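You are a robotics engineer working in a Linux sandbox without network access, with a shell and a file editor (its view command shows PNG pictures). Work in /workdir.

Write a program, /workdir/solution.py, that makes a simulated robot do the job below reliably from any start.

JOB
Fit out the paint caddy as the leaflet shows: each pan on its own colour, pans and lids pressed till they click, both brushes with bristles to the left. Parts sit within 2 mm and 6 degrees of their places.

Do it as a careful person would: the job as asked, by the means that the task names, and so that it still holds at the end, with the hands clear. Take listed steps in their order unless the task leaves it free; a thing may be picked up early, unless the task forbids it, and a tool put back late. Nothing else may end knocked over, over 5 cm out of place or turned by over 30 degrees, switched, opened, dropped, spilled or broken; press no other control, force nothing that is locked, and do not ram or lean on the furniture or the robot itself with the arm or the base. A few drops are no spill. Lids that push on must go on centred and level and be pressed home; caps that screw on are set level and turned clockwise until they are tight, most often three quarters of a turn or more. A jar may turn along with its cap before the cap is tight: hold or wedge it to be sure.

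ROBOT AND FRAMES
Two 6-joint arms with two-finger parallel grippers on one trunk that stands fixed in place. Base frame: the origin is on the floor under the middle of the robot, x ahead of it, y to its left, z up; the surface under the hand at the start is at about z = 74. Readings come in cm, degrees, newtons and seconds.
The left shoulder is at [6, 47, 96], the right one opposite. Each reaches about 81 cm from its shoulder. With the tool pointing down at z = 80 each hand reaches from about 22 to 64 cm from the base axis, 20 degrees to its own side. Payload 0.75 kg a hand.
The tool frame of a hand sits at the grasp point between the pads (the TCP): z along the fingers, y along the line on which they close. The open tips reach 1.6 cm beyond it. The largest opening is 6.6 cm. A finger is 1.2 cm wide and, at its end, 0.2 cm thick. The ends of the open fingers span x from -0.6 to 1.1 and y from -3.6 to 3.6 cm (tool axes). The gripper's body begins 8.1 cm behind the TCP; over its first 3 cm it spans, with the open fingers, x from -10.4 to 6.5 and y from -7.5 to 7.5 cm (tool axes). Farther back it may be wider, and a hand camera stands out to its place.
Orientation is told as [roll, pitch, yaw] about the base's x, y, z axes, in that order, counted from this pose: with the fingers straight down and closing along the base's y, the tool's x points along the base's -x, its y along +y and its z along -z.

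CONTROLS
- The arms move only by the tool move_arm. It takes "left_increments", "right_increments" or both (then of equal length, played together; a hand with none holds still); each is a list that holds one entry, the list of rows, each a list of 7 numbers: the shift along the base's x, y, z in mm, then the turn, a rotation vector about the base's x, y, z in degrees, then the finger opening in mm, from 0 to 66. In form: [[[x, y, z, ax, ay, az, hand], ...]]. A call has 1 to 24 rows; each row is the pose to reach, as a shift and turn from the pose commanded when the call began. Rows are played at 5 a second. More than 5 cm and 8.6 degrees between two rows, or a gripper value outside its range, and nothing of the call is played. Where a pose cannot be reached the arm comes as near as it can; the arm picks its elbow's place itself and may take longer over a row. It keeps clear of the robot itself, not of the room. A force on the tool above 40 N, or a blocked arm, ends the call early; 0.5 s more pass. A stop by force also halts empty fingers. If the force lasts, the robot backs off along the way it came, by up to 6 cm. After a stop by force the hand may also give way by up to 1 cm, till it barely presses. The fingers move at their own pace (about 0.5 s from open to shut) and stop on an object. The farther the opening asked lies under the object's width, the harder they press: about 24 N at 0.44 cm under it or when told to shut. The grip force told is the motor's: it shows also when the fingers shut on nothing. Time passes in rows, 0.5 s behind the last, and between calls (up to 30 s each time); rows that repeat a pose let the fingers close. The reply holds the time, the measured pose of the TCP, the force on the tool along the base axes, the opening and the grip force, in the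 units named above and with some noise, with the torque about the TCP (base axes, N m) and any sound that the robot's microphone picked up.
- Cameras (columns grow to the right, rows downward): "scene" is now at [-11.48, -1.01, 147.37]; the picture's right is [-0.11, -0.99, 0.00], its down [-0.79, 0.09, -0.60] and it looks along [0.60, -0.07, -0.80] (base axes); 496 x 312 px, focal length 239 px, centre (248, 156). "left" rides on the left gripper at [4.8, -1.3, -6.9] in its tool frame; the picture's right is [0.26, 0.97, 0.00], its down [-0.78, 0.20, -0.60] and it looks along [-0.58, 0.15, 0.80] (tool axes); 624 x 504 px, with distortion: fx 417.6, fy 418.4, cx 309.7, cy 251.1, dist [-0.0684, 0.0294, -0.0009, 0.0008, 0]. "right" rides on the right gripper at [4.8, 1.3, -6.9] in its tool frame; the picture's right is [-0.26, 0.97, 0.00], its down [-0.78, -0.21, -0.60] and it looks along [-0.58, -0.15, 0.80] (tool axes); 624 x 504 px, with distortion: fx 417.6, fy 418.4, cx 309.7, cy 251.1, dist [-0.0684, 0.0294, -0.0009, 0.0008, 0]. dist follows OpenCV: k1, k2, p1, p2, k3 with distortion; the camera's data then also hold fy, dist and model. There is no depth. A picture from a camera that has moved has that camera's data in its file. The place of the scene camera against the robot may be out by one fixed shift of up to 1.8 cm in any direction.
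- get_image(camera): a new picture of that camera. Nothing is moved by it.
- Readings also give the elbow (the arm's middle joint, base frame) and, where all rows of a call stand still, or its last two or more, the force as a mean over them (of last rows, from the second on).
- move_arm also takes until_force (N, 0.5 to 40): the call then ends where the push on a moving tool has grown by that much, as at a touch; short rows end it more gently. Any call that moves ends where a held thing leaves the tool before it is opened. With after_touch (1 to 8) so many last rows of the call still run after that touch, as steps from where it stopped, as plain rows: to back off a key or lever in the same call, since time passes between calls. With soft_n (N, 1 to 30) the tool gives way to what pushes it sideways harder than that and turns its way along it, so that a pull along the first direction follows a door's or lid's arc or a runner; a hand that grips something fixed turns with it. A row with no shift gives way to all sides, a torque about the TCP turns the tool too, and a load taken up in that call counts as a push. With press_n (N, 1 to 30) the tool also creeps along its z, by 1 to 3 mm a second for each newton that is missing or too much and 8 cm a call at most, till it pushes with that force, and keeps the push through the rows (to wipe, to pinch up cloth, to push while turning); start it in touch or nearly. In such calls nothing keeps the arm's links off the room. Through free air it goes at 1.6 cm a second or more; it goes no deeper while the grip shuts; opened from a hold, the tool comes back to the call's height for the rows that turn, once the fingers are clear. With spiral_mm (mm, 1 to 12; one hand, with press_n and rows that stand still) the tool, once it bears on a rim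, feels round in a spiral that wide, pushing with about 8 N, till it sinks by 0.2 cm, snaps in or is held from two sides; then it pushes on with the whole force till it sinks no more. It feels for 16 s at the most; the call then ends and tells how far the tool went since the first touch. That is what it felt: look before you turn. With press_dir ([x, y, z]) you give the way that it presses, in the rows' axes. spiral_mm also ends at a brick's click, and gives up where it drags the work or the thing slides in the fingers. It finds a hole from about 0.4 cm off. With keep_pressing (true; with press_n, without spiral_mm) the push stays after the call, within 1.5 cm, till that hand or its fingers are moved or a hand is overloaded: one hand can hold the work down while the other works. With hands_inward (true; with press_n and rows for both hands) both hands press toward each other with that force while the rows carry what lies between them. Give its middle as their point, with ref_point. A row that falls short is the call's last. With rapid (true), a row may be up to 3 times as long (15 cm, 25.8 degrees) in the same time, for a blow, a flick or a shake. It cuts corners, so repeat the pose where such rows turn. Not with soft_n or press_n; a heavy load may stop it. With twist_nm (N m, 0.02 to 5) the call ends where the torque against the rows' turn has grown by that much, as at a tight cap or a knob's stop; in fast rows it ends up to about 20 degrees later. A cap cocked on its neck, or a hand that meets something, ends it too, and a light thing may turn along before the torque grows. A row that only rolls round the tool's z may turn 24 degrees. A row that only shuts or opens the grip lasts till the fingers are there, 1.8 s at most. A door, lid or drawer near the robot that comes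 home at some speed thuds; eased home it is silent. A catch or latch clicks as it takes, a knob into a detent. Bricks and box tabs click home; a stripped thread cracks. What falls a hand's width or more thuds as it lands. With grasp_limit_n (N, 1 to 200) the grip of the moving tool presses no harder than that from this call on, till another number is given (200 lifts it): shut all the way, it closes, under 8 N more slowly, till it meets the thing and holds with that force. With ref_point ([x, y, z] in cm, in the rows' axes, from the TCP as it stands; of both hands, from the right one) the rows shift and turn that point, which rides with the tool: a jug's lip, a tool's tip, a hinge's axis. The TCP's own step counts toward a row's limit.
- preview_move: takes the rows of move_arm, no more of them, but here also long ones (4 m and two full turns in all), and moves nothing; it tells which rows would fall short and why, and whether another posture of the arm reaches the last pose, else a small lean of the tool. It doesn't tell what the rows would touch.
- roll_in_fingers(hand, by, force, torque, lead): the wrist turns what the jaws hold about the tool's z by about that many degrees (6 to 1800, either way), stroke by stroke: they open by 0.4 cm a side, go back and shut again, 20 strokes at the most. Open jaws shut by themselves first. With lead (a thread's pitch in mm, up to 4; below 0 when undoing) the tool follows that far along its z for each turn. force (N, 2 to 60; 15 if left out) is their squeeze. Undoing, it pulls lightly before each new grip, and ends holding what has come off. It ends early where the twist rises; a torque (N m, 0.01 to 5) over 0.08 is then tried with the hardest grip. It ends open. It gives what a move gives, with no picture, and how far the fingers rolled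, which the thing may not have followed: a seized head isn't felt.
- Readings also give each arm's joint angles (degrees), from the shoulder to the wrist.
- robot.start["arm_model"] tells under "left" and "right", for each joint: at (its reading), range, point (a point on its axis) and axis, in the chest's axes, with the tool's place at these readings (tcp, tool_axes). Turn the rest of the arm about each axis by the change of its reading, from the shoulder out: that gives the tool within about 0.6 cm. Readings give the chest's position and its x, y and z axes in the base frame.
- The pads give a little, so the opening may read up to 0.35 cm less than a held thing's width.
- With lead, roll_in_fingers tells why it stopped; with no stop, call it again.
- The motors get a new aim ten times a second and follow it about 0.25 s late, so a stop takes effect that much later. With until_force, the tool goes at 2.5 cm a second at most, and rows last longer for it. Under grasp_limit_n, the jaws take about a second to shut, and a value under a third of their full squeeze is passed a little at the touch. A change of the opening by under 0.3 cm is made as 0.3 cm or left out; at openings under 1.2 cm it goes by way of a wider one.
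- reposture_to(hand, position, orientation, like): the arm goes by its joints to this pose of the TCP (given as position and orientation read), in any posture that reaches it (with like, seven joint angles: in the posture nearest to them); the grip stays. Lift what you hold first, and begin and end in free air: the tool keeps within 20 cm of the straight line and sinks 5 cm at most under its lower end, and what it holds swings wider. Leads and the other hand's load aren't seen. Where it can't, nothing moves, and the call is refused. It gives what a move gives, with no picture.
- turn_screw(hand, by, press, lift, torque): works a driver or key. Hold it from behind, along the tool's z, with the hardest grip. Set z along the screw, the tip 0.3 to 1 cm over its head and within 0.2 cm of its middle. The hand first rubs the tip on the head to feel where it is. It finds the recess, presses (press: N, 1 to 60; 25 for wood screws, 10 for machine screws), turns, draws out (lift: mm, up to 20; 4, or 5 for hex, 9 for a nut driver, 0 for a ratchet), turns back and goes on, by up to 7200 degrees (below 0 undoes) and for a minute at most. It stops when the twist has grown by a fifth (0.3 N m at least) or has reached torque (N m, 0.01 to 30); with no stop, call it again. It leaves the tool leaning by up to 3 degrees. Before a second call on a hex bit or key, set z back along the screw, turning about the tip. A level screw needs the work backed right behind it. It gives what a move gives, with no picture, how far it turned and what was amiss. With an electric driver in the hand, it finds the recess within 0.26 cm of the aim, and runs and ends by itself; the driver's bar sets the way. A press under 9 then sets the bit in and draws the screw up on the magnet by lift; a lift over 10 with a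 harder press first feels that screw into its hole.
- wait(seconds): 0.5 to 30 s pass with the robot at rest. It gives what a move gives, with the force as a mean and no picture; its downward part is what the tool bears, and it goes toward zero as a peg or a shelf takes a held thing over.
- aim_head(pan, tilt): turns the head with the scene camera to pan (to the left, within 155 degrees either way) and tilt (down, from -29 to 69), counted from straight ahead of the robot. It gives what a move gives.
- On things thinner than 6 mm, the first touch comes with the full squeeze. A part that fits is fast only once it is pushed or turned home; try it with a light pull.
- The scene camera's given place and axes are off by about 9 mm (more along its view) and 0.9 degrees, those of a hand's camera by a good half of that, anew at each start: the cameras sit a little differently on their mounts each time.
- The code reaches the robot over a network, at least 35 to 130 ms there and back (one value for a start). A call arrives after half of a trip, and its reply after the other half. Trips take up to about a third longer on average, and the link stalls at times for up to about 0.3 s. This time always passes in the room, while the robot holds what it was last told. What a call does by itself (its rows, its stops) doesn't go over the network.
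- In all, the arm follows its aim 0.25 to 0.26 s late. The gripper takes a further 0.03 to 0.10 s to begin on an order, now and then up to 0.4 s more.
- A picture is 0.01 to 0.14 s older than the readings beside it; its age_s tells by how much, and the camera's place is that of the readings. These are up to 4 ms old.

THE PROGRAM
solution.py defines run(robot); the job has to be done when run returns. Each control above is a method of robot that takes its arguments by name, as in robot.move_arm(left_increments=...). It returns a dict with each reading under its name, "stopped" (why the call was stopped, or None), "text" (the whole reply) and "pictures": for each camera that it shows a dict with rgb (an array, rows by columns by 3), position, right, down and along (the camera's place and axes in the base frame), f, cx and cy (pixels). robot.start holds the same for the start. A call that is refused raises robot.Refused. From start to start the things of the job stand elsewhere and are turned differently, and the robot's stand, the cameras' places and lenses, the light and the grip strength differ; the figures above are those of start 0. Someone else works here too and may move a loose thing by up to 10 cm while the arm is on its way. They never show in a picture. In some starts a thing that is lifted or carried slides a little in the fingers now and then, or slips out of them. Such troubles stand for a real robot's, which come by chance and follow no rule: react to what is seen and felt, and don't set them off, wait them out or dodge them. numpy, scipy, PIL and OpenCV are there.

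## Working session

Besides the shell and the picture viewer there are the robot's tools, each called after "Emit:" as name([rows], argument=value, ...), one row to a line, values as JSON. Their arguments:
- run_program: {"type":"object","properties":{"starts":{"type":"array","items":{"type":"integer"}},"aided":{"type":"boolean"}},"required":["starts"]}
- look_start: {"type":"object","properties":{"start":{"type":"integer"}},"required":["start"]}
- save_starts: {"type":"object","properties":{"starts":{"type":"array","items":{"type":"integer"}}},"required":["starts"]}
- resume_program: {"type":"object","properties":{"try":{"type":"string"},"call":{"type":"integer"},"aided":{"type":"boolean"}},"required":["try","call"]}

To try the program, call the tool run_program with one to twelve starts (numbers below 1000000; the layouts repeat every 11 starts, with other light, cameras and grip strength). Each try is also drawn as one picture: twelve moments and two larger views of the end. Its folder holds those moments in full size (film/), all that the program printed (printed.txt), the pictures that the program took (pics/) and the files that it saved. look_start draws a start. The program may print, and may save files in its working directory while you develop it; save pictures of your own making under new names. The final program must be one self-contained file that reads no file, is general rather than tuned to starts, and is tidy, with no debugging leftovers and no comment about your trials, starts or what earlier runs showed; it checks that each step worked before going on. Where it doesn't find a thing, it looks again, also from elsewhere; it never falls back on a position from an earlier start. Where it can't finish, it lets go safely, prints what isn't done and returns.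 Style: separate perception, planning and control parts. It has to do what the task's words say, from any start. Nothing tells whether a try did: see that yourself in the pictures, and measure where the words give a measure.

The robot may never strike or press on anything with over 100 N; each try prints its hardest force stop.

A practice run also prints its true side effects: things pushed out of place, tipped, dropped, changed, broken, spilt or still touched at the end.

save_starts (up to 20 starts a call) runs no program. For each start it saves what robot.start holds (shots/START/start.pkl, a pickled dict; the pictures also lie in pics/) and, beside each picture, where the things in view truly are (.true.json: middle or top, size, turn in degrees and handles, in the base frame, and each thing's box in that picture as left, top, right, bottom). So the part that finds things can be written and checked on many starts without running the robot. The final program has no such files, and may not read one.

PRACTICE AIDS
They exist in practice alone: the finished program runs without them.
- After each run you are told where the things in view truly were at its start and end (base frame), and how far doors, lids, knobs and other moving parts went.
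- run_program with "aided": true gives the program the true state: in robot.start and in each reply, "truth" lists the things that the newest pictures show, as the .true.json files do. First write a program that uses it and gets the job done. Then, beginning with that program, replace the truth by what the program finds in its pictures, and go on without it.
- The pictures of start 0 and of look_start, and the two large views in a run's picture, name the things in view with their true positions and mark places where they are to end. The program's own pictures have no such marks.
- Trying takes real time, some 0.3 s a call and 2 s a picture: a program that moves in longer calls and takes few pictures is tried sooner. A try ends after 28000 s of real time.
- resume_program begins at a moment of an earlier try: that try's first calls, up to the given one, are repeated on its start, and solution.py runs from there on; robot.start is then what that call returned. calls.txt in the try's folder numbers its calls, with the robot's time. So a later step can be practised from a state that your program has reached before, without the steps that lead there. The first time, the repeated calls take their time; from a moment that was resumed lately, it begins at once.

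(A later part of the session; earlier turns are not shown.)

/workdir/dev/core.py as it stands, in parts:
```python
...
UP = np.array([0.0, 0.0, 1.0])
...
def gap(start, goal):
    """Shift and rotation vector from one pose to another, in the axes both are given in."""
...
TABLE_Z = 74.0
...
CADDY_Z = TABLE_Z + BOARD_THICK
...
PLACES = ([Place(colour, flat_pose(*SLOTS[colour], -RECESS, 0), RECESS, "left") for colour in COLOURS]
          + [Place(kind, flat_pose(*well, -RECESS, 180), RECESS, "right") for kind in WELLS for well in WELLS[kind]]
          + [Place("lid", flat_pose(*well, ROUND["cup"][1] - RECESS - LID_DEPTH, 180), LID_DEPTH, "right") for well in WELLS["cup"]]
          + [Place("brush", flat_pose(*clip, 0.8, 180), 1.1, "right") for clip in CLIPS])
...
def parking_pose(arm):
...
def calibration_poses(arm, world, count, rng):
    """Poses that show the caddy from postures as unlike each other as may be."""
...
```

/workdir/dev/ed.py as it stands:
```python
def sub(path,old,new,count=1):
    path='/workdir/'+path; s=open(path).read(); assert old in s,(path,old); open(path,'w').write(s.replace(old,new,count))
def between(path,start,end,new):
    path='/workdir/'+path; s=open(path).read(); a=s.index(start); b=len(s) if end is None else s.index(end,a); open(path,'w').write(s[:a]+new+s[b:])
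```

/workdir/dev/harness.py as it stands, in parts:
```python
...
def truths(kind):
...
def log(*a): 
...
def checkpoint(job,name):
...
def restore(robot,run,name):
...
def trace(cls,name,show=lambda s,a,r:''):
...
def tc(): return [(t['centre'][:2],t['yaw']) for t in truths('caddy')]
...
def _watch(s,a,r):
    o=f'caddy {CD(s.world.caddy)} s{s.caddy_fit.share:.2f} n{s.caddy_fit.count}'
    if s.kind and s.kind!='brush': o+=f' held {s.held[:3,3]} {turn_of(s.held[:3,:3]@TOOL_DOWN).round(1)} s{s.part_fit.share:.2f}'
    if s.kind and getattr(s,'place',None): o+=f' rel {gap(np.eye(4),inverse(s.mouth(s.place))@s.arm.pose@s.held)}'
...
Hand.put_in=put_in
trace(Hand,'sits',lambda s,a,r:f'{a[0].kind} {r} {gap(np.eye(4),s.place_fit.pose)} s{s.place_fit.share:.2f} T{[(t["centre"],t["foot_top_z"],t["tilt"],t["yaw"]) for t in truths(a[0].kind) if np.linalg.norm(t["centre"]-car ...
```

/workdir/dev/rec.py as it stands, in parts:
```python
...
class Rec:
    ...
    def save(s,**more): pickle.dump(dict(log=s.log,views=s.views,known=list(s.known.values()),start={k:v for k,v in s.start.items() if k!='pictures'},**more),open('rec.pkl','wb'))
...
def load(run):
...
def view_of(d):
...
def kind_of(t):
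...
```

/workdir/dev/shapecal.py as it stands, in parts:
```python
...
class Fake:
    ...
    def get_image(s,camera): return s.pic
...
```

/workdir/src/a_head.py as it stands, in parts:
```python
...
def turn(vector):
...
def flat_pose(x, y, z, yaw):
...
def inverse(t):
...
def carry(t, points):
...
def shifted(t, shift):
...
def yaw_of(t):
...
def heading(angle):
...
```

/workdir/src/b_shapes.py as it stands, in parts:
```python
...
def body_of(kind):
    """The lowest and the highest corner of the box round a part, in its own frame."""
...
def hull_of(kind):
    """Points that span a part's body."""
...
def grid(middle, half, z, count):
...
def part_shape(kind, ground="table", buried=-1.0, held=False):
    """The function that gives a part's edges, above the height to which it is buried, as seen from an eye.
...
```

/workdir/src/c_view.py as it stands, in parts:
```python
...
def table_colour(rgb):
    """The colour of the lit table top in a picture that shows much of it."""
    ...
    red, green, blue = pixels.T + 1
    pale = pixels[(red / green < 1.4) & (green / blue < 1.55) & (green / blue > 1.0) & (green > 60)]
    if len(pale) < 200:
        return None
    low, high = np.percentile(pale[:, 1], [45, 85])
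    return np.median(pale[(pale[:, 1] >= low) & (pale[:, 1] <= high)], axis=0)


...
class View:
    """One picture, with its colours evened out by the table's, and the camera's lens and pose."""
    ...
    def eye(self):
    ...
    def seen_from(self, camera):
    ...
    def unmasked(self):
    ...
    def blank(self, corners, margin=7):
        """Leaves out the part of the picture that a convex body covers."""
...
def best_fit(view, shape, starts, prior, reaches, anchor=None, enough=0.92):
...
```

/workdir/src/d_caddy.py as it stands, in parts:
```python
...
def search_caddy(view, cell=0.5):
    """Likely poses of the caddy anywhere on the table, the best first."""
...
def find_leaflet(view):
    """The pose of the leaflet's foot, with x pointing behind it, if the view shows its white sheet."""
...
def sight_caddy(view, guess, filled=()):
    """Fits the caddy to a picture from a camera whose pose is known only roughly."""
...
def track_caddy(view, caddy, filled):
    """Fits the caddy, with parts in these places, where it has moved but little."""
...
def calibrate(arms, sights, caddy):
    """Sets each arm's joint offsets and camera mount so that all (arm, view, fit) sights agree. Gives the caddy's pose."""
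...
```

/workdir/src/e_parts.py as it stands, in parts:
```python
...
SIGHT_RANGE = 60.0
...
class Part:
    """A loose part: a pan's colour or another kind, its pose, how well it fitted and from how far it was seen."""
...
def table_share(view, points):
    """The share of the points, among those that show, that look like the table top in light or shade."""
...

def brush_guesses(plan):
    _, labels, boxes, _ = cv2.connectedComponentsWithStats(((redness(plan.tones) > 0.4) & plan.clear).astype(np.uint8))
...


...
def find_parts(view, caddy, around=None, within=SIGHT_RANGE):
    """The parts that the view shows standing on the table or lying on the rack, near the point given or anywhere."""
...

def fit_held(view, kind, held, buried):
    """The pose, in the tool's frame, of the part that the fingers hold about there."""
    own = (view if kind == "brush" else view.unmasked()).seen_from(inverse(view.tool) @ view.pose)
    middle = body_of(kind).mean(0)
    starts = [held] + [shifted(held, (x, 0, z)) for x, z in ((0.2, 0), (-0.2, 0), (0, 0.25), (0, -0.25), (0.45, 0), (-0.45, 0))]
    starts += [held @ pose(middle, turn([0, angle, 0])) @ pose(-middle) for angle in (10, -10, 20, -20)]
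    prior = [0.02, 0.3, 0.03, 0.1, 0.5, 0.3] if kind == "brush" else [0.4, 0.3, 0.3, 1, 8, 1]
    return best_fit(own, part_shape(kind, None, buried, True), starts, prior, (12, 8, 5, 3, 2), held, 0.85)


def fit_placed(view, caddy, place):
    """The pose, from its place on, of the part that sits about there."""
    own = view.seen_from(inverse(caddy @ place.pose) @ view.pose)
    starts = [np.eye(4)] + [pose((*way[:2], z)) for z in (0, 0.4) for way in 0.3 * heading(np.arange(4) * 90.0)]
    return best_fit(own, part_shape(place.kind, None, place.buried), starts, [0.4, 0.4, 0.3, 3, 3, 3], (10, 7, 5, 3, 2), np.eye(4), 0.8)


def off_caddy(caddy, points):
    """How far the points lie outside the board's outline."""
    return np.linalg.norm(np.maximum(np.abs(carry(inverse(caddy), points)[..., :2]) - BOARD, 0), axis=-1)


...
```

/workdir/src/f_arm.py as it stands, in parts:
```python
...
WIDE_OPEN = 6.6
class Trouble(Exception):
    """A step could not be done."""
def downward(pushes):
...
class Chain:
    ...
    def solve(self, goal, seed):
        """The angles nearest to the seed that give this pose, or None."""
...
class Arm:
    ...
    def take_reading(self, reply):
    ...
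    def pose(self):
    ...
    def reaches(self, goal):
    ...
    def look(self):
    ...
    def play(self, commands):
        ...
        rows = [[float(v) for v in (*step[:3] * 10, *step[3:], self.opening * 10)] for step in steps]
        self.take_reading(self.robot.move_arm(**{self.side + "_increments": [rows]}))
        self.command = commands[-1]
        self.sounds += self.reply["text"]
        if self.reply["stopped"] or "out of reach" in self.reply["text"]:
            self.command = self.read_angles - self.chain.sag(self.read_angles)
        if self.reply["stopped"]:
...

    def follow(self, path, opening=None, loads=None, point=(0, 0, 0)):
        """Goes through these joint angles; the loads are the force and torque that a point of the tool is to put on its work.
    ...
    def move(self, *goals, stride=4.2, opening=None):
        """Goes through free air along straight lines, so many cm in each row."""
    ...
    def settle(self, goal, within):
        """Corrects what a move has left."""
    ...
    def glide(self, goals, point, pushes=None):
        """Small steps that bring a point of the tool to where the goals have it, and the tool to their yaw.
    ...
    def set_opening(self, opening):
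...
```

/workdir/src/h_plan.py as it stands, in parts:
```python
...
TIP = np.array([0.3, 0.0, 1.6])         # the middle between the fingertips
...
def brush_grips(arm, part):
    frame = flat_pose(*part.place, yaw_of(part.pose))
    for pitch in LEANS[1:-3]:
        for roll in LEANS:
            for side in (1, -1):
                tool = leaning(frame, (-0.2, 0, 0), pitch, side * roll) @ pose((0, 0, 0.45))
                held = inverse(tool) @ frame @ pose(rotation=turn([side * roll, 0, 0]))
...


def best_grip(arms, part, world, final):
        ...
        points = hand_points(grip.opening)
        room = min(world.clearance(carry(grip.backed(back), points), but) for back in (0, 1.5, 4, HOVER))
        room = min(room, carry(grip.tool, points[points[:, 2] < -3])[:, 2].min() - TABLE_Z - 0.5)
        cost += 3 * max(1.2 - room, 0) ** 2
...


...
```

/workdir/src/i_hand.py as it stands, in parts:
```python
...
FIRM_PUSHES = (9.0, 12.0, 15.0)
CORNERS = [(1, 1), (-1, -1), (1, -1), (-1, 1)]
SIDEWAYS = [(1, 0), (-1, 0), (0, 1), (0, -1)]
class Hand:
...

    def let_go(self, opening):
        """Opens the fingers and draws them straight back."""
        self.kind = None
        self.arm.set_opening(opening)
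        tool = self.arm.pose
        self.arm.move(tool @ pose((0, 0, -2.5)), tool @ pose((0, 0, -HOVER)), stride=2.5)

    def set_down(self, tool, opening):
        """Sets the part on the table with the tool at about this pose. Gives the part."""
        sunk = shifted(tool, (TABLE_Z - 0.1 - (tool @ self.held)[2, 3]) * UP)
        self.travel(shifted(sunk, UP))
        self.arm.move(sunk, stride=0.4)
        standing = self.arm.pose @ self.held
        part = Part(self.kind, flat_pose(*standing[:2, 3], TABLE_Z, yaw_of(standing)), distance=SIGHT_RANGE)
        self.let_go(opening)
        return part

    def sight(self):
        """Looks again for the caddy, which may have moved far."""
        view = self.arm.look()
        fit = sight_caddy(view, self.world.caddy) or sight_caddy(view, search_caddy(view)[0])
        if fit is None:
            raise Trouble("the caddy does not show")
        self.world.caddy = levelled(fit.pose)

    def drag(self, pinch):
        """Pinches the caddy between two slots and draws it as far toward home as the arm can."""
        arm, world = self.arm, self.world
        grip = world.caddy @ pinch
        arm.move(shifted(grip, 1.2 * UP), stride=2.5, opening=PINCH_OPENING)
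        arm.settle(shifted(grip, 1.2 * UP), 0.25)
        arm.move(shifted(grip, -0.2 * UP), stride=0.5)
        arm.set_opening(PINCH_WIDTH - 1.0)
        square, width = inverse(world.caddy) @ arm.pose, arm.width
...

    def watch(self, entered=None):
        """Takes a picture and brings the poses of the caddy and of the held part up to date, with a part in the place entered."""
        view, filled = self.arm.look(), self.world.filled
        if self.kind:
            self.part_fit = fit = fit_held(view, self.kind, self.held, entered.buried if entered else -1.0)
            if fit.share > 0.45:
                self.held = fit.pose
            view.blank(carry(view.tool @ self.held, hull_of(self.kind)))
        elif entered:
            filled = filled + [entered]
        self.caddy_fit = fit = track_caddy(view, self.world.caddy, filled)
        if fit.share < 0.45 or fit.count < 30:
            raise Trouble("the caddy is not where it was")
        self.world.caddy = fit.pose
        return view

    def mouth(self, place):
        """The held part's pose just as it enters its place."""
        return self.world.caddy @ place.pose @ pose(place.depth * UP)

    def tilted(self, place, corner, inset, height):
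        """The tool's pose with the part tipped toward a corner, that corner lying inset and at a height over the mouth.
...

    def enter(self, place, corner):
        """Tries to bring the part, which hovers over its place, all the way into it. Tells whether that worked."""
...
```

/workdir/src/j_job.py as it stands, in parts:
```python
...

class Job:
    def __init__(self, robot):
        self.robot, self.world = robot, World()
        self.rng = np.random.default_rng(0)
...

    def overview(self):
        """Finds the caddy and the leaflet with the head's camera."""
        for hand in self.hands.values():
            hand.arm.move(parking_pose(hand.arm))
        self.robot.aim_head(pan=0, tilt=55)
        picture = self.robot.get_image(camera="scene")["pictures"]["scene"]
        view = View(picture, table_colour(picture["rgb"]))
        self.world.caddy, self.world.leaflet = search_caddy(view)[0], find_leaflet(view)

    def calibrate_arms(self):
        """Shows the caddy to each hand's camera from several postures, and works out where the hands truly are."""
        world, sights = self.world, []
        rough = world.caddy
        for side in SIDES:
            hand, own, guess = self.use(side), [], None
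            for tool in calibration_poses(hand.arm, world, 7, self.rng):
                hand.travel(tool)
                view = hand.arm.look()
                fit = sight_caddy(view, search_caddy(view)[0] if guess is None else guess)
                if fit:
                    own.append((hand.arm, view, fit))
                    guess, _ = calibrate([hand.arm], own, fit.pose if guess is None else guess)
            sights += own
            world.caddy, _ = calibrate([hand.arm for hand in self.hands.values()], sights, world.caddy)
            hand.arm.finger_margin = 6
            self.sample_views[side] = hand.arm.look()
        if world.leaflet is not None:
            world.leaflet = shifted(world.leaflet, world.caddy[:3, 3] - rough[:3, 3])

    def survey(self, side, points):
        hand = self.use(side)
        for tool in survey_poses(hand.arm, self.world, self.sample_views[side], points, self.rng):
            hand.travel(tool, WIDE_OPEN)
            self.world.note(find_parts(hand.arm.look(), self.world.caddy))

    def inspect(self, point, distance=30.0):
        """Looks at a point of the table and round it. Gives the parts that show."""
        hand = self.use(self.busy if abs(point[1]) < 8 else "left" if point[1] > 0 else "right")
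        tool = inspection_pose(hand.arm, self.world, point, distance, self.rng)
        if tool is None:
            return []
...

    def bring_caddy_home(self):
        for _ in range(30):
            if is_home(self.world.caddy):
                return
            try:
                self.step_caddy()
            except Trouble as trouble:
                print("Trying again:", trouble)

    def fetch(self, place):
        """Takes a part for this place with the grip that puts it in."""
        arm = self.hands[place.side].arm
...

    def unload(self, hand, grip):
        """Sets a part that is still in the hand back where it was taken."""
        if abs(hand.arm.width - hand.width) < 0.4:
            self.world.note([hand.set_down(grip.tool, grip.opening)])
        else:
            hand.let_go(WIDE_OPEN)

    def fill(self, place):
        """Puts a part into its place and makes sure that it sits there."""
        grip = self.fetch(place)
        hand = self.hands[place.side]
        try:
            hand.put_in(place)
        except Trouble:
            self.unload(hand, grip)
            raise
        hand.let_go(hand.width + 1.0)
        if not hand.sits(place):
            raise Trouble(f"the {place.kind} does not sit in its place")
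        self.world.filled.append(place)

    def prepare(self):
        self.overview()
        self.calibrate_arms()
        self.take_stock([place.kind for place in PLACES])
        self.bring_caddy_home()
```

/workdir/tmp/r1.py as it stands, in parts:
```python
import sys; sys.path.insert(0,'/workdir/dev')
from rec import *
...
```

View /workdir/tmp/a.png

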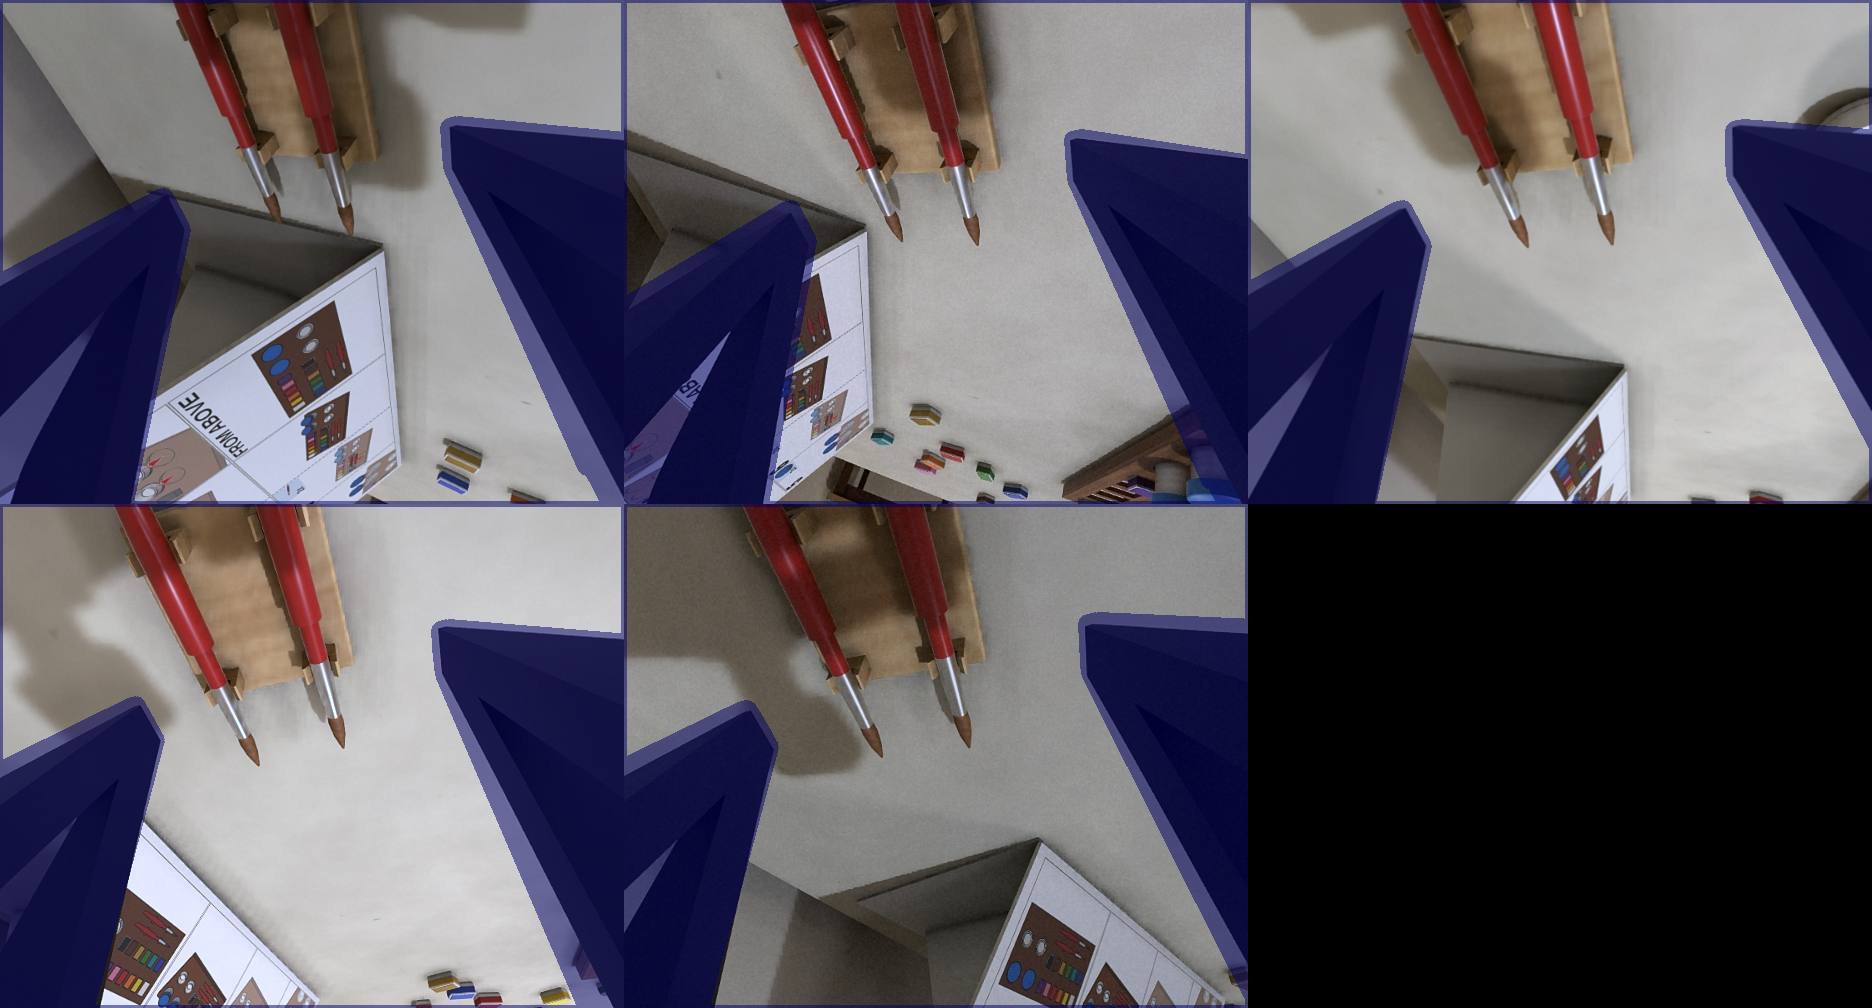

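View /workdir/runs/022_start0/film.png

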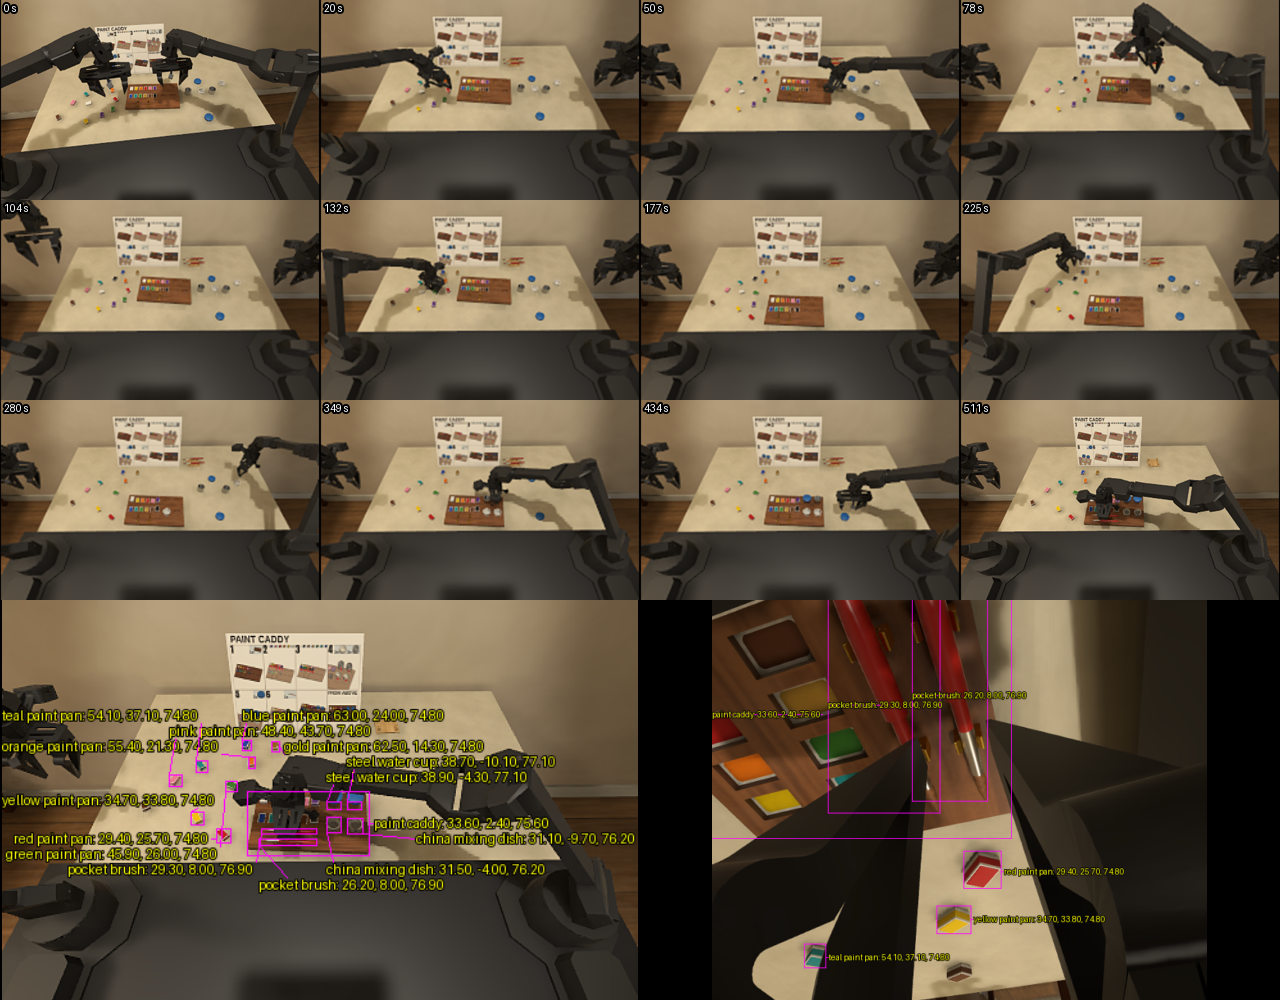

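```bash
cd /workdir && cat > tmp/e1.py <<'E'
import sys; sys.path.insert(0,'/workdir/dev')
from ed import *
sub('src/c_view.py','''    pale = pixels[(red / green < 1.4) & (green / blue < 1.55) & (green / blue > 1.0) & (green > 60)]
    if len(pale) < 200:
        return None
''','''    pale = pixels[(red / green < 1.4) & (green / blue < 1.55) & (green / blue > 1.0) & (green > 60)]
    pale = pale if len(pale) >= 200 else pixels
''')
sub('src/e_parts.py','''def brush_guesses(plan):''','''def on_rack(view, brush):
    """Whether something other than the table shows beside the brush's handle."""
    return min(table_share(view, carry(brush, grid((-1, y), (3, 0.25), 0, (12, 3)))) for y in (-1.5, 1.5)) < 0.4


def brush_guesses(plan):''')
between('src/e_parts.py','def fit_held(','def off_caddy','''def fit_held(view, kind, held, buried):
    """The pose, in the tool's frame, of the part that the fingers hold about there."""
    own = view.unmasked().seen_from(inverse(view.tool) @ view.pose)
    middle = body_of(kind).mean(0)
    starts = [held] + [shifted(held, (x, 0, z)) for x, z in ((0.2, 0), (-0.2, 0), (0, 0.25), (0, -0.25), (0.45, 0), (-0.45, 0))]
    starts += [held @ pose(middle, turn([0, angle, 0])) @ pose(-middle) for angle in (10, -10, 20, -20, 35, -35, 50, -50)]
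    return best_fit(own, part_shape(kind, None, buried, True), starts, [0.4, 0.3, 0.3, 1, 8, 1], (12, 8, 5, 3, 2), held, 0.85)


def fit_placed(view, caddy, place):
    """The pose, from its place on, of the part that sits about there."""
    own = view.seen_from(inverse(caddy @ place.pose) @ view.pose)
    if place.kind == "brush":
        starts, prior = [pose((x, 0, 0)) for x in (0, 0.4, -0.4, 0.8, -0.8, 1.3, -1.3)], [1.0, 0.1, 0.01, 0.01, 0.05, 1]
    else:
        starts = [np.eye(4)] + [pose((*way[:2], z)) for z in (0, 0.4) for way in 0.3 * heading(np.arange(4) * 90.0)]
        prior = [0.4, 0.4, 0.3, 3, 3, 3]
    return best_fit(own, part_shape(place.kind, None, place.buried), starts, prior, (10, 7, 5, 3, 2), np.eye(4), 0.8)


''')
sub('src/f_arm.py','''        self.take_reading(self.robot.move_arm(**{self.side + "_increments": [rows]}))
''','''        try:
            self.take_reading(self.robot.move_arm(**{self.side + "_increments": [rows]}))
        except self.robot.Refused as refusal:
            raise Trouble(f"a move of the {self.side} arm was refused: {refusal}")
''')
sub('src/h_plan.py','''    frame = flat_pose(*part.place, yaw_of(part.pose))
    for pitch in LEANS[1:-3]:''','''    frame, depth = flat_pose(*part.place, yaw_of(part.pose)), min(0.45, part.place[2] - TABLE_Z - 0.28)
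    for pitch in LEANS[1:-3]:''')
sub('src/h_plan.py','@ pose((0, 0, 0.45))','@ pose((0, 0, depth))')
sub('src/h_plan.py','''        room = min(world.clearance(carry(grip.backed(back), points), but) for back in (0, 1.5, 4, HOVER))
''','''        if carry(grip.tool, points)[:, 2].min() < TABLE_Z + 0.05:
            continue
        room = min(world.clearance(carry(grip.backed(back), points), but) for back in (0, 1.5, 4, HOVER))
''')
between('src/i_hand.py','    def let_go(','    def drag(','''    def let_go(self, opening):
        """Opens the fingers, draws them straight back and opens them wide."""
        self.kind = None
        self.arm.set_opening(opening)
        tool = self.arm.pose
        self.arm.move(tool @ pose((0, 0, -2.0)), tool @ pose((0, 0, -4.5)), stride=2.5)
        self.arm.move(tool @ pose((0, 0, -HOVER)), stride=2.5, opening=WIDE_OPEN)

    def holds(self):
        return self.kind is not None and abs(self.arm.width - self.width) < 0.4

    def set_down(self, tool, opening):
        """Sets the part on the table, or a brush back on its rack, with the tool at about this pose. Gives the part."""
        if self.kind != "brush":
            upright = on_table(tool @ self.held) @ inverse(self.held)
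            tool = upright if self.arm.reaches(shifted(upright, 4 * UP)) and self.arm.reaches(upright) else tool
            tool = shifted(tool, (TABLE_Z - 0.1 - carry(tool @ self.held, hull_of(self.kind))[:, 2].min()) * UP)
        self.travel(shifted(tool, UP))
        self.arm.move(tool, stride=0.4)
        lying = self.arm.pose @ self.held
        part = Part(self.kind, lying if self.kind == "brush" else on_table(lying), distance=SIGHT_RANGE)
        self.let_go(opening)
        return part

    def sight(self):
        """Looks again for the caddy, which may have moved far."""
        view, filled = self.arm.look(), self.world.filled
        fit = sight_caddy(view, self.world.caddy, filled) or sight_caddy(view, search_caddy(view)[0], filled)
        if fit is None:
            raise Trouble("the caddy does not show")
        self.world.caddy = levelled(fit.pose)

''')
between('src/i_hand.py','    def watch(','    def mouth(','''    def watch(self, entered=None):
        """Takes a picture and brings the poses of the caddy and of the held part up to date, with a part in the place entered."""
        view, filled = self.arm.look(), self.world.filled
        if self.kind and self.kind != "brush":
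            self.part_fit = fit = fit_held(view, self.kind, self.held, entered.buried if entered else -1.0)
            if fit.share > 0.45:
                self.held = fit.pose
            elif not entered:
                raise Trouble(f"the {self.kind} does not show in the fingers")
        if self.kind:
            view.blank(carry(view.tool @ self.held, hull_of(self.kind)))
        elif entered:
            filled = filled + [entered]
        self.caddy_fit = fit = track_caddy(view, self.world.caddy, filled)
        if fit.count >= 40:
            if fit.share < 0.45:
                raise Trouble("the caddy is not where it was")
            self.world.caddy = fit.pose
        return view

''')
between('src/i_hand.py','    def enter(',None,'''    def true_up(self, place):
        """Shifts the brush along its clips till it lies at its place."""
        goal, point = self.world.caddy @ place.pose @ inverse(self.held), self.held[:3, 3]
        for _ in range(5):
            if abs((inverse(self.mouth(place)) @ self.arm.pose @ self.held)[0, 3]) > 0.04:
                self.arm.glide([shifted(goal, 0.1 * UP)] * 2, point)

    def enter(self, place, corner):
        """Tries to bring the part, which hovers over its place, into it. Tells whether that worked."""
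        self.watch()
        self.arm.sounds = ""
        self.slide_in(place, corner)
        for push in FIRM_PUSHES if place.clicks else GENTLE_PUSHES:
            if self.press(place, push):
                return True
            self.watch(place)
            if self.sunk(place) < 0.22:
                return False
            if not place.clicks and self.sunk(place) > place.depth - 0.2:
                return True
        return place.clicks and self.sunk(place) > 0.3

    def put_in(self, place):
        """Puts the held part into its place and, if it is one that clicks, presses it as hard as the grip allows."""
        corners = self.corners(place)
        for attempt in range(6):
            corner = corners[attempt % len(corners)]
            if attempt:
                self.arm.move(shifted(self.arm.pose, (self.sunk(place) + 1.3) * UP), self.tilted(place, corner, INSET, 1.3), stride=0.6)
            else:
                self.travel(self.tilted(place, corner, INSET, 1.3))
            if self.enter(place, corner):
                return self.true_up(place) if self.kind == "brush" else None
        raise Trouble(f"the {self.kind} does not go into its place")

    def tamp(self, place):
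        """Presses with the shut fingertips on the middle of a part that lies in its place. Tells whether it clicked."""
        arm = self.arm
        top = carry(self.world.caddy @ place.pose, body_of(place.kind)[1] * UP)
        tool = leaning(flat_pose(*top, yaw_of(self.world.caddy @ place.pose)), (0, 0, 0), 0)
        arm.move(shifted(tool, 4 * UP), opening=0.0)
        arm.move(shifted(tool, 0.8 * UP), stride=1.0)
        arm.settle(shifted(tool, 0.8 * UP), 0.15)
        arm.sounds = ""
        for push in TAMPING_PUSHES:
            if not self.clicked():
                pushes = np.r_[0, LIGHT_PUSH, np.arange(LIGHT_PUSH, push, 3.0), [push] * 3, push / 2, 1]
                arm.follow([arm.chain.solve(tool, arm.angles)] * len(pushes), None, downward(pushes), TIP)
        self.let_go(0.0)
        return self.clicked()

    def find_in(self, place):
        """The pose, from this place on, of the part that a picture shows in or on it, or None."""
        self.place_fit = fit = fit_placed(self.watch(place), self.world.caddy, place)
        return fit.pose if fit.share > 0.5 else None


def sits(place, seen):
    """Whether a part seen at this pose, from its place on, is in that place."""
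    if seen is None:
        return False
    return abs(seen[0, 3]) < 0.09 if place.kind == "brush" else np.linalg.norm(seen[:2, 3]) < 0.2 and abs(seen[2, 3]) < 0.3


def on_table(part):
    return flat_pose(*part[:2, 3], TABLE_Z, yaw_of(part))


''')
sub('src/i_hand.py','''CORNERS =''','''TAMPING_PUSHES = (11.0, 15.0, 19.0)
CORNERS =''')
between('src/j_job.py','    def overview(','    def survey(','''    def overview(self):
        """Finds the caddy and the leaflet with the head's camera."""
        for hand in self.hands.values():
            hand.arm.move(parking_pose(hand.arm))
        for pan, tilt in HEAD_AIMS:
            self.robot.aim_head(pan=pan, tilt=tilt)
            picture = self.robot.get_image(camera="scene")["pictures"]["scene"]
            view = View(picture, table_colour(picture["rgb"]))
            self.world.caddy, self.world.leaflet = search_caddy(view)[0], find_leaflet(view)
            if self.world.leaflet is not None:
                break

    def caddy_sights(self, hand):
        """Shows the caddy to a hand's camera from several postures."""
        sights, guess = [], None
        for count in (7, 4, 4):
            for tool in calibration_poses(hand.arm, self.world, count, self.rng):
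                hand.travel(tool)
                view = hand.arm.look()
                fit = (guess is not None and sight_caddy(view, guess)) or sight_caddy(view, search_caddy(view)[0])
                if fit:
                    sights.append((hand.arm, view, fit))
                    guess, _ = calibrate([hand.arm], sights, fit.pose if guess is None else guess)
            if len(sights) >= 6:
                break
        if len(sights) < 3:
            raise Trouble("the caddy does not show")
        return sights, guess

    def calibrate_arms(self):
        """Works out where the hands truly are from how they see the caddy."""
        world, sights = self.world, []
        rough = world.caddy
        for side in SIDES:
            hand = self.use(side)
            own, guess = self.caddy_sights(hand)
            sights += own
            world.caddy, _ = calibrate([hand.arm for hand in self.hands.values()], sights, guess)
            hand.arm.finger_margin = 6
            self.sample_views[side] = hand.arm.look()
        if world.leaflet is not None:
            world.leaflet = shifted(world.leaflet, world.caddy[:3, 3] - rough[:3, 3])

''')
sub('src/j_job.py','''

class Job:''','''HEAD_AIMS = ((0, 55), (-10, 48), (10, 48), (0, 42))


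class Job:''')
between('src/j_job.py','    def bring_caddy_home(','    def fetch(','''    def bring_caddy_home(self):
        for _ in range(30):
            if is_home(self.world.caddy):
                return
            try:
                self.step_caddy()
            except Trouble as trouble:
                print("Trying again:", trouble)
                self.take_stock([place.kind for place in PLACES])

''')
between('src/j_job.py','    def unload(',None,'''    def unload(self, hand, grip):
        """Sets a part that is still in the hand back where it was taken."""
        if hand.holds():
            self.world.note([hand.set_down(grip.tool, grip.opening)])
        else:
            hand.let_go(WIDE_OPEN)

    def seat(self, hand, place, grip):
        """Puts the held part in and lets go. Gives how a picture then shows it, and whether it clicked."""
        try:
            hand.put_in(place)
        except Trouble:
            self.unload(hand, grip)
            raise
        hand.let_go(hand.width + 1.0)
        return hand.find_in(place), hand.clicked()

    def fill(self, place):
        """Puts a part into its place and makes sure that it sits there."""
        grip = self.fetch(place)
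        hand = self.hands[place.side]
        for _ in range(4):
            seen, clicked = self.seat(hand, place, grip)
            if place.clicks and not clicked and sits(place, seen):
                clicked = hand.tamp(place)
            if clicked if place.clicks else sits(place, seen):
                return self.world.filled.append(place)
            if seen is None:
                break
            hand.take(replace(grip, tool=self.world.caddy @ place.pose @ seen @ inverse(grip.held), margin=1.0), place.kind)
        raise Trouble(f"the {place.kind} does not sit in its place")

    def complete(self, place):
        for _ in range(3):
            try:
                return self.fill(place)
            except Trouble as trouble:
                print("Trying again:", trouble)

    def prepare(self):
        self.overview()
        self.calibrate_arms()
        self.take_stock([place.kind for place in PLACES])
        self.bring_caddy_home()

    def work(self):
        self.prepare()
        for place in PLACES:
            self.complete(place)

    def leave(self):
        """Takes the hands clear and tells what is left to do."""
        if self.busy:
            self.park(self.busy)
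        left = [place.kind for place in PLACES if place not in self.world.filled]
        print("Not done: " + ", ".join(left) if left else "The caddy is fitted out.")


def run(robot):
    job = Job(robot)
    try:
        job.work()
    except Trouble as trouble:
        print("Cannot go on:", trouble)
    job.leave()
''')
E
python tmp/e1.py && ./build.sh && cd dev && python -c "import core" && tail -30 ../src/i_hand.py
```

```text
        top = carry(self.world.caddy @ place.pose, body_of(place.kind)[1] * UP)
        tool = leaning(flat_pose(*top, yaw_of(self.world.caddy @ place.pose)), (0, 0, 0), 0)
        arm.move(shifted(tool, 4 * UP), opening=0.0)
        arm.move(shifted(tool, 0.8 * UP), stride=1.0)
        arm.settle(shifted(tool, 0.8 * UP), 0.15)
        arm.sounds = ""
        for push in TAMPING_PUSHES:
            if not self.clicked():
                pushes = np.r_[0, LIGHT_PUSH, np.arange(LIGHT_PUSH, push, 3.0), [push] * 3, push / 2, 1]
                arm.follow([arm.chain.solve(tool, arm.angles)] * len(pushes), None, downward(pushes), TIP)
        self.let_go(0.0)
        return self.clicked()

    def find_in(self, place):
        """The pose, from this place on, of the part that a picture shows in or on it, or None."""
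        self.place_fit = fit = fit_placed(self.watch(place), self.world.caddy, place)
        return fit.pose if fit.share > 0.5 else None


def sits(place, seen):
    """Whether a part seen at this pose, from its place on, is in that place."""
    if seen is None:
        return False
    return abs(seen[0, 3]) < 0.09 if place.kind == "brush" else np.linalg.norm(seen[:2, 3]) < 0.2 and abs(seen[2, 3]) < 0.3


def on_table(part):
    return flat_pose(*part[:2, 3], TABLE_Z, yaw_of(part))
```

```bash
cd /workdir && cat > tmp/e2.py <<'E'
import sys; sys.path.insert(0,'/workdir/dev')
from ed import *
between('dev/harness.py',"trace(Hand,'sits'",None,'''def rel_truth(place):
    c=truths('caddy')
    if not c: return None
    C=flat_pose(*c[0]['centre'][:2],CADDY_Z,c[0]['yaw']+90*0)
    return [(t['centre'],t['foot_top_z'],t['tilt'],t['yaw']) for t in truths(place.kind) if np.linalg.norm((np.array(t['centre'])-carry(Rec.now.job.world.caddy,place.pose[:3,3]))[:2])<2.5]
trace(Hand,'find_in',lambda s,a,r:f'{a[0].kind} sits={sits(a[0],r)} {gap(np.eye(4),s.place_fit.pose)} s{s.place_fit.share:.2f} T{rel_truth(a[0])} {tc()}')
trace(Hand,'tamp',lambda s,a,r:f'{a[0].kind} {r}')
trace(Hand,'true_up',lambda s,a,r:f'rel {gap(np.eye(4),inverse(s.world.caddy@a[0].pose)@s.arm.pose@s.held)}')
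trace(Job,'fill',lambda s,a,r:f'{a[0].kind} DONE')
_complete=Job.complete
def complete(s,place):
    try: return _complete(s,place)
    finally: checkpoint(s,f'done{PLACES.index(place)}')
Job.complete=complete
_home=Job.bring_caddy_home
def home(s):
    checkpoint(s,'stock'); _home(s); checkpoint(s,'home')
Job.bring_caddy_home=home
def drive(robot,action,restored=None):
    if restored: robot,job=restore(robot,*restored)
    else: robot=Rec(robot); job=robot.job=Job(robot)
    try:
        try: action(job)
        except Trouble as e: print('Cannot go on:',e)
        job.leave()
    except Exception: log(traceback.format_exc()); print('CRASH',traceback.format_exc())
    finally: robot.save()
''')
sub('dev/harness.py',"""    if s.kind and s.kind!='brush': o+=""","""    if s.kind and s.kind!='brush' and hasattr(s,'part_fit'): o+=""")
E
python tmp/e2.py && cat > solution.py <<'E'
import sys; sys.path.insert(0,'/workdir/dev')
from harness import *
def run(robot):
    drive(robot,lambda job: job.work())
E
cp solution.py dev/driver_full.py; cd dev && python -c "import harness"; cd ..; cat > tmp/t1.py <<'E'
import sys; sys.path.insert(0,'/workdir/dev')
from rec import *
for run in ['022_start0','022_start1','022_start5','022_start7','022_start9']:
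    d=load(run); n,job=pickle.load(open(f'/workdir/runs/{run}/ck_home.pkl','rb'))
    for v in d['views']:
        if v['side']=='right' and v['tag'] in('close_look','survey','inspect'):
            ps=[p for p in find_parts(view_of(v),job.world.caddy,np.array([70,-25,75.]),14) if p.kind=='brush']
            if ps: print(run,v['index'],v['tag'],[(p.place.round(2).tolist(),round(p.share,2),round(p.distance)) for p in ps],[t['centre'] for t in v['truth'] or [] if kind_of(t)=='brush'])
E
time python tmp/t1.py
```

```text
022_start0 38 survey [([70.31, -24.46, 76.0], np.float64(0.93), 53), ([74.72, -24.25, 76.0], np.float64(0.93), 56)] [[70.2, -23.7, 76.0], [74.5, -23.5, 76.0]]
022_start0 40 survey [([70.23, -24.48, 76.0], np.float64(0.95), 42), ([74.66, -24.27, 76.0], np.float64(0.81), 45)] [[70.2, -23.7, 76.0], [74.5, -23.5, 76.0]]
022_start0 42 survey [([70.22, -24.44, 76.0], np.float64(0.99), 44), ([75.81, -24.13, 74.58], np.float64(0.99), 48)] [[70.2, -23.7, 76.0], [74.5, -23.5, 76.0]]
022_start0 239 survey [([70.13, -24.52, 76.0], np.float64(1.0), 46)] [[70.2, -23.7, 76.0], [74.5, -23.5, 76.0]]
022_start0 249 survey [([74.74, -24.2, 76.0], np.float64(0.98), 57), ([70.32, -24.43, 76.0], np.float64(0.92), 54)] [[70.2, -23.7, 76.0], [74.5, -23.5, 76.0]]
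022_start0 251 survey [([70.29, -24.43, 76.0], np.float64(0.93), 49), ([74.72, -24.23, 76.0], np.float64(0.93), 51)] [[70.2, -23.7, 76.0], [74.5, -23.5, 76.0]]
022_start0 274 close_look [([70.27, -24.38, 76.0], np.float64(0.79), 17), ([76.13, -23.04, 74.58], np.float64(0.59), 22)] [[70.2, -23.7, 76.0], [74.5, -23.5, 76.0]]
022_start0 288 close_look [([74.7, -24.16, 76.0], np.float64(0.86), 17), ([76.31, -22.75, 74.58], np.float64(0.62), 20)] [[29.3, 8.0, 76.9], [74.5, -23.5, 76.0]]
022_start1 38 survey [([66.79, -32.13, 76.0], np.float64(0.98), 47), ([72.06, -31.15, 74.58], np.float64(0.98), 51)] [[66.8, -31.8, 76.0], [70.9, -30.0, 76.0]]
022_start1 40 survey [([67.02, -32.17, 76.0], np.float64(0.98), 53), ([72.62, -30.65, 74.58], np.float64(0.97), 57)] [[66.8, -31.8, 76.0], [70.9, -30.0, 76.0]]
022_start1 210 close_look [([66.96, -32.13, 76.0], np.float64(0.95), 29)] [[66.8, -31.8, 76.0], [70.9, -30.0, 76.0]]
022_start1 255 close_look [([70.95, -30.24, 76.0], np.float64(0.94), 20), ([66.82, -31.96, 76.0], np.float64(0.9), 17)] [[66.8, -31.8, 76.0], [70.9, -30.0, 76.0]]
022_start1 274 close_look [([71.18, -28.96, 74.58], np.float64(0.62), 19)] [[29.6, 6.9, 76.9], [70.7, -30.1, 76.0]]
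022_start5 37 survey [([66.09, -35.09, 76.0], np.float64(0.93), 52), ([70.48, -34.7, 76.0], np.float64(0.93), 55)] [[66.4, -34.7, 76.0], [70.7, -34.3, 76.0]]
022_start5 39 survey [([66.03, -35.03, 76.0], np.float64(1.0), 42), ([70.43, -34.68, 76.0], np.float64(1.0), 44)] [[66.4, -34.7, 76.0], [70.7, -34.3, 76.0]]
022_start5 234 close_look [([66.08, -35.08, 75.99], np.float64(0.83), 21), ([72.45, -34.72, 74.58], np.float64(0.61), 26)] [[66.4, -34.7, 76.0], [70.7, -34.3, 76.0]]
022_start5 315 close_look [([70.39, -34.65, 76.0], np.float64(0.8), 18), ([65.99, -35.01, 76.0], np.float64(0.76), 16)] [[66.4, -34.7, 76.0], [70.7, -34.3, 76.0]]
022_start5 330 close_look [([70.38, -34.65, 76.0], np.float64(0.89), 16)] [[29.1, 7.4, 76.9], [70.7, -34.3, 76.0]]
022_start7 41 survey [([60.98, -37.23, 76.0], np.float64(1.0), 44), ([65.4, -37.44, 76.0], np.float64(0.99), 46)] [[61.1, -37.0, 76.0], [65.5, -37.2, 76.0]]
022_start7 43 survey [([65.4, -37.34, 76.0], np.float64(0.98), 37), ([61.0, -37.13, 76.0], np.float64(0.94), 35)] [[61.1, -37.0, 76.0], [65.5, -37.2, 76.0]]
022_start7 318 close_look [([65.32, -37.37, 76.0], np.float64(0.86), 17), ([60.91, -37.14, 76.0], np.float64(0.8), 16)] [[61.1, -37.0, 76.0], [65.5, -37.2, 76.0]]
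022_start7 333 close_look [([65.07, -37.34, 76.0], np.float64(0.82), 17)] [[29.6, 7.9, 76.9], [65.3, -37.2, 76.0]]
022_start9 42 survey [([68.86, -35.02, 76.0], np.float64(0.97), 43), ([64.82, -33.3, 76.0], np.float64(0.93), 41)] [[64.4, -33.0, 76.0], [68.5, -34.7, 76.0]]
022_start9 44 survey [([64.79, -33.33, 76.0], np.float64(0.95), 46), ([68.84, -35.02, 76.0], np.float64(0.95), 49)] [[64.4, -33.0, 76.0], [68.5, -34.7, 76.0]]
022_start9 46 survey [([64.91, -33.32, 76.0], np.float64(1.0), 43), ([68.97, -35.03, 76.0], np.float64(1.0), 45)] [[64.4, -33.0, 76.0], [68.5, -34.7, 76.0]]
022_start9 286 close_look [([65.51, -32.65, 74.58], np.float64(0.71), 17), ([69.98, -34.53, 74.58], np.float64(0.62), 19)] [[64.4, -33.0, 76.0], [68.5, -34.7, 76.0]]
022_start9 305 close_look [([69.88, -34.48, 74.58], np.float64(0.58), 18)] [[28.2, 7.7, 76.9], [68.5, -34.7, 76.0]]
real	0m16.132s
user	0m15.975s
sys	0m0.276s
```

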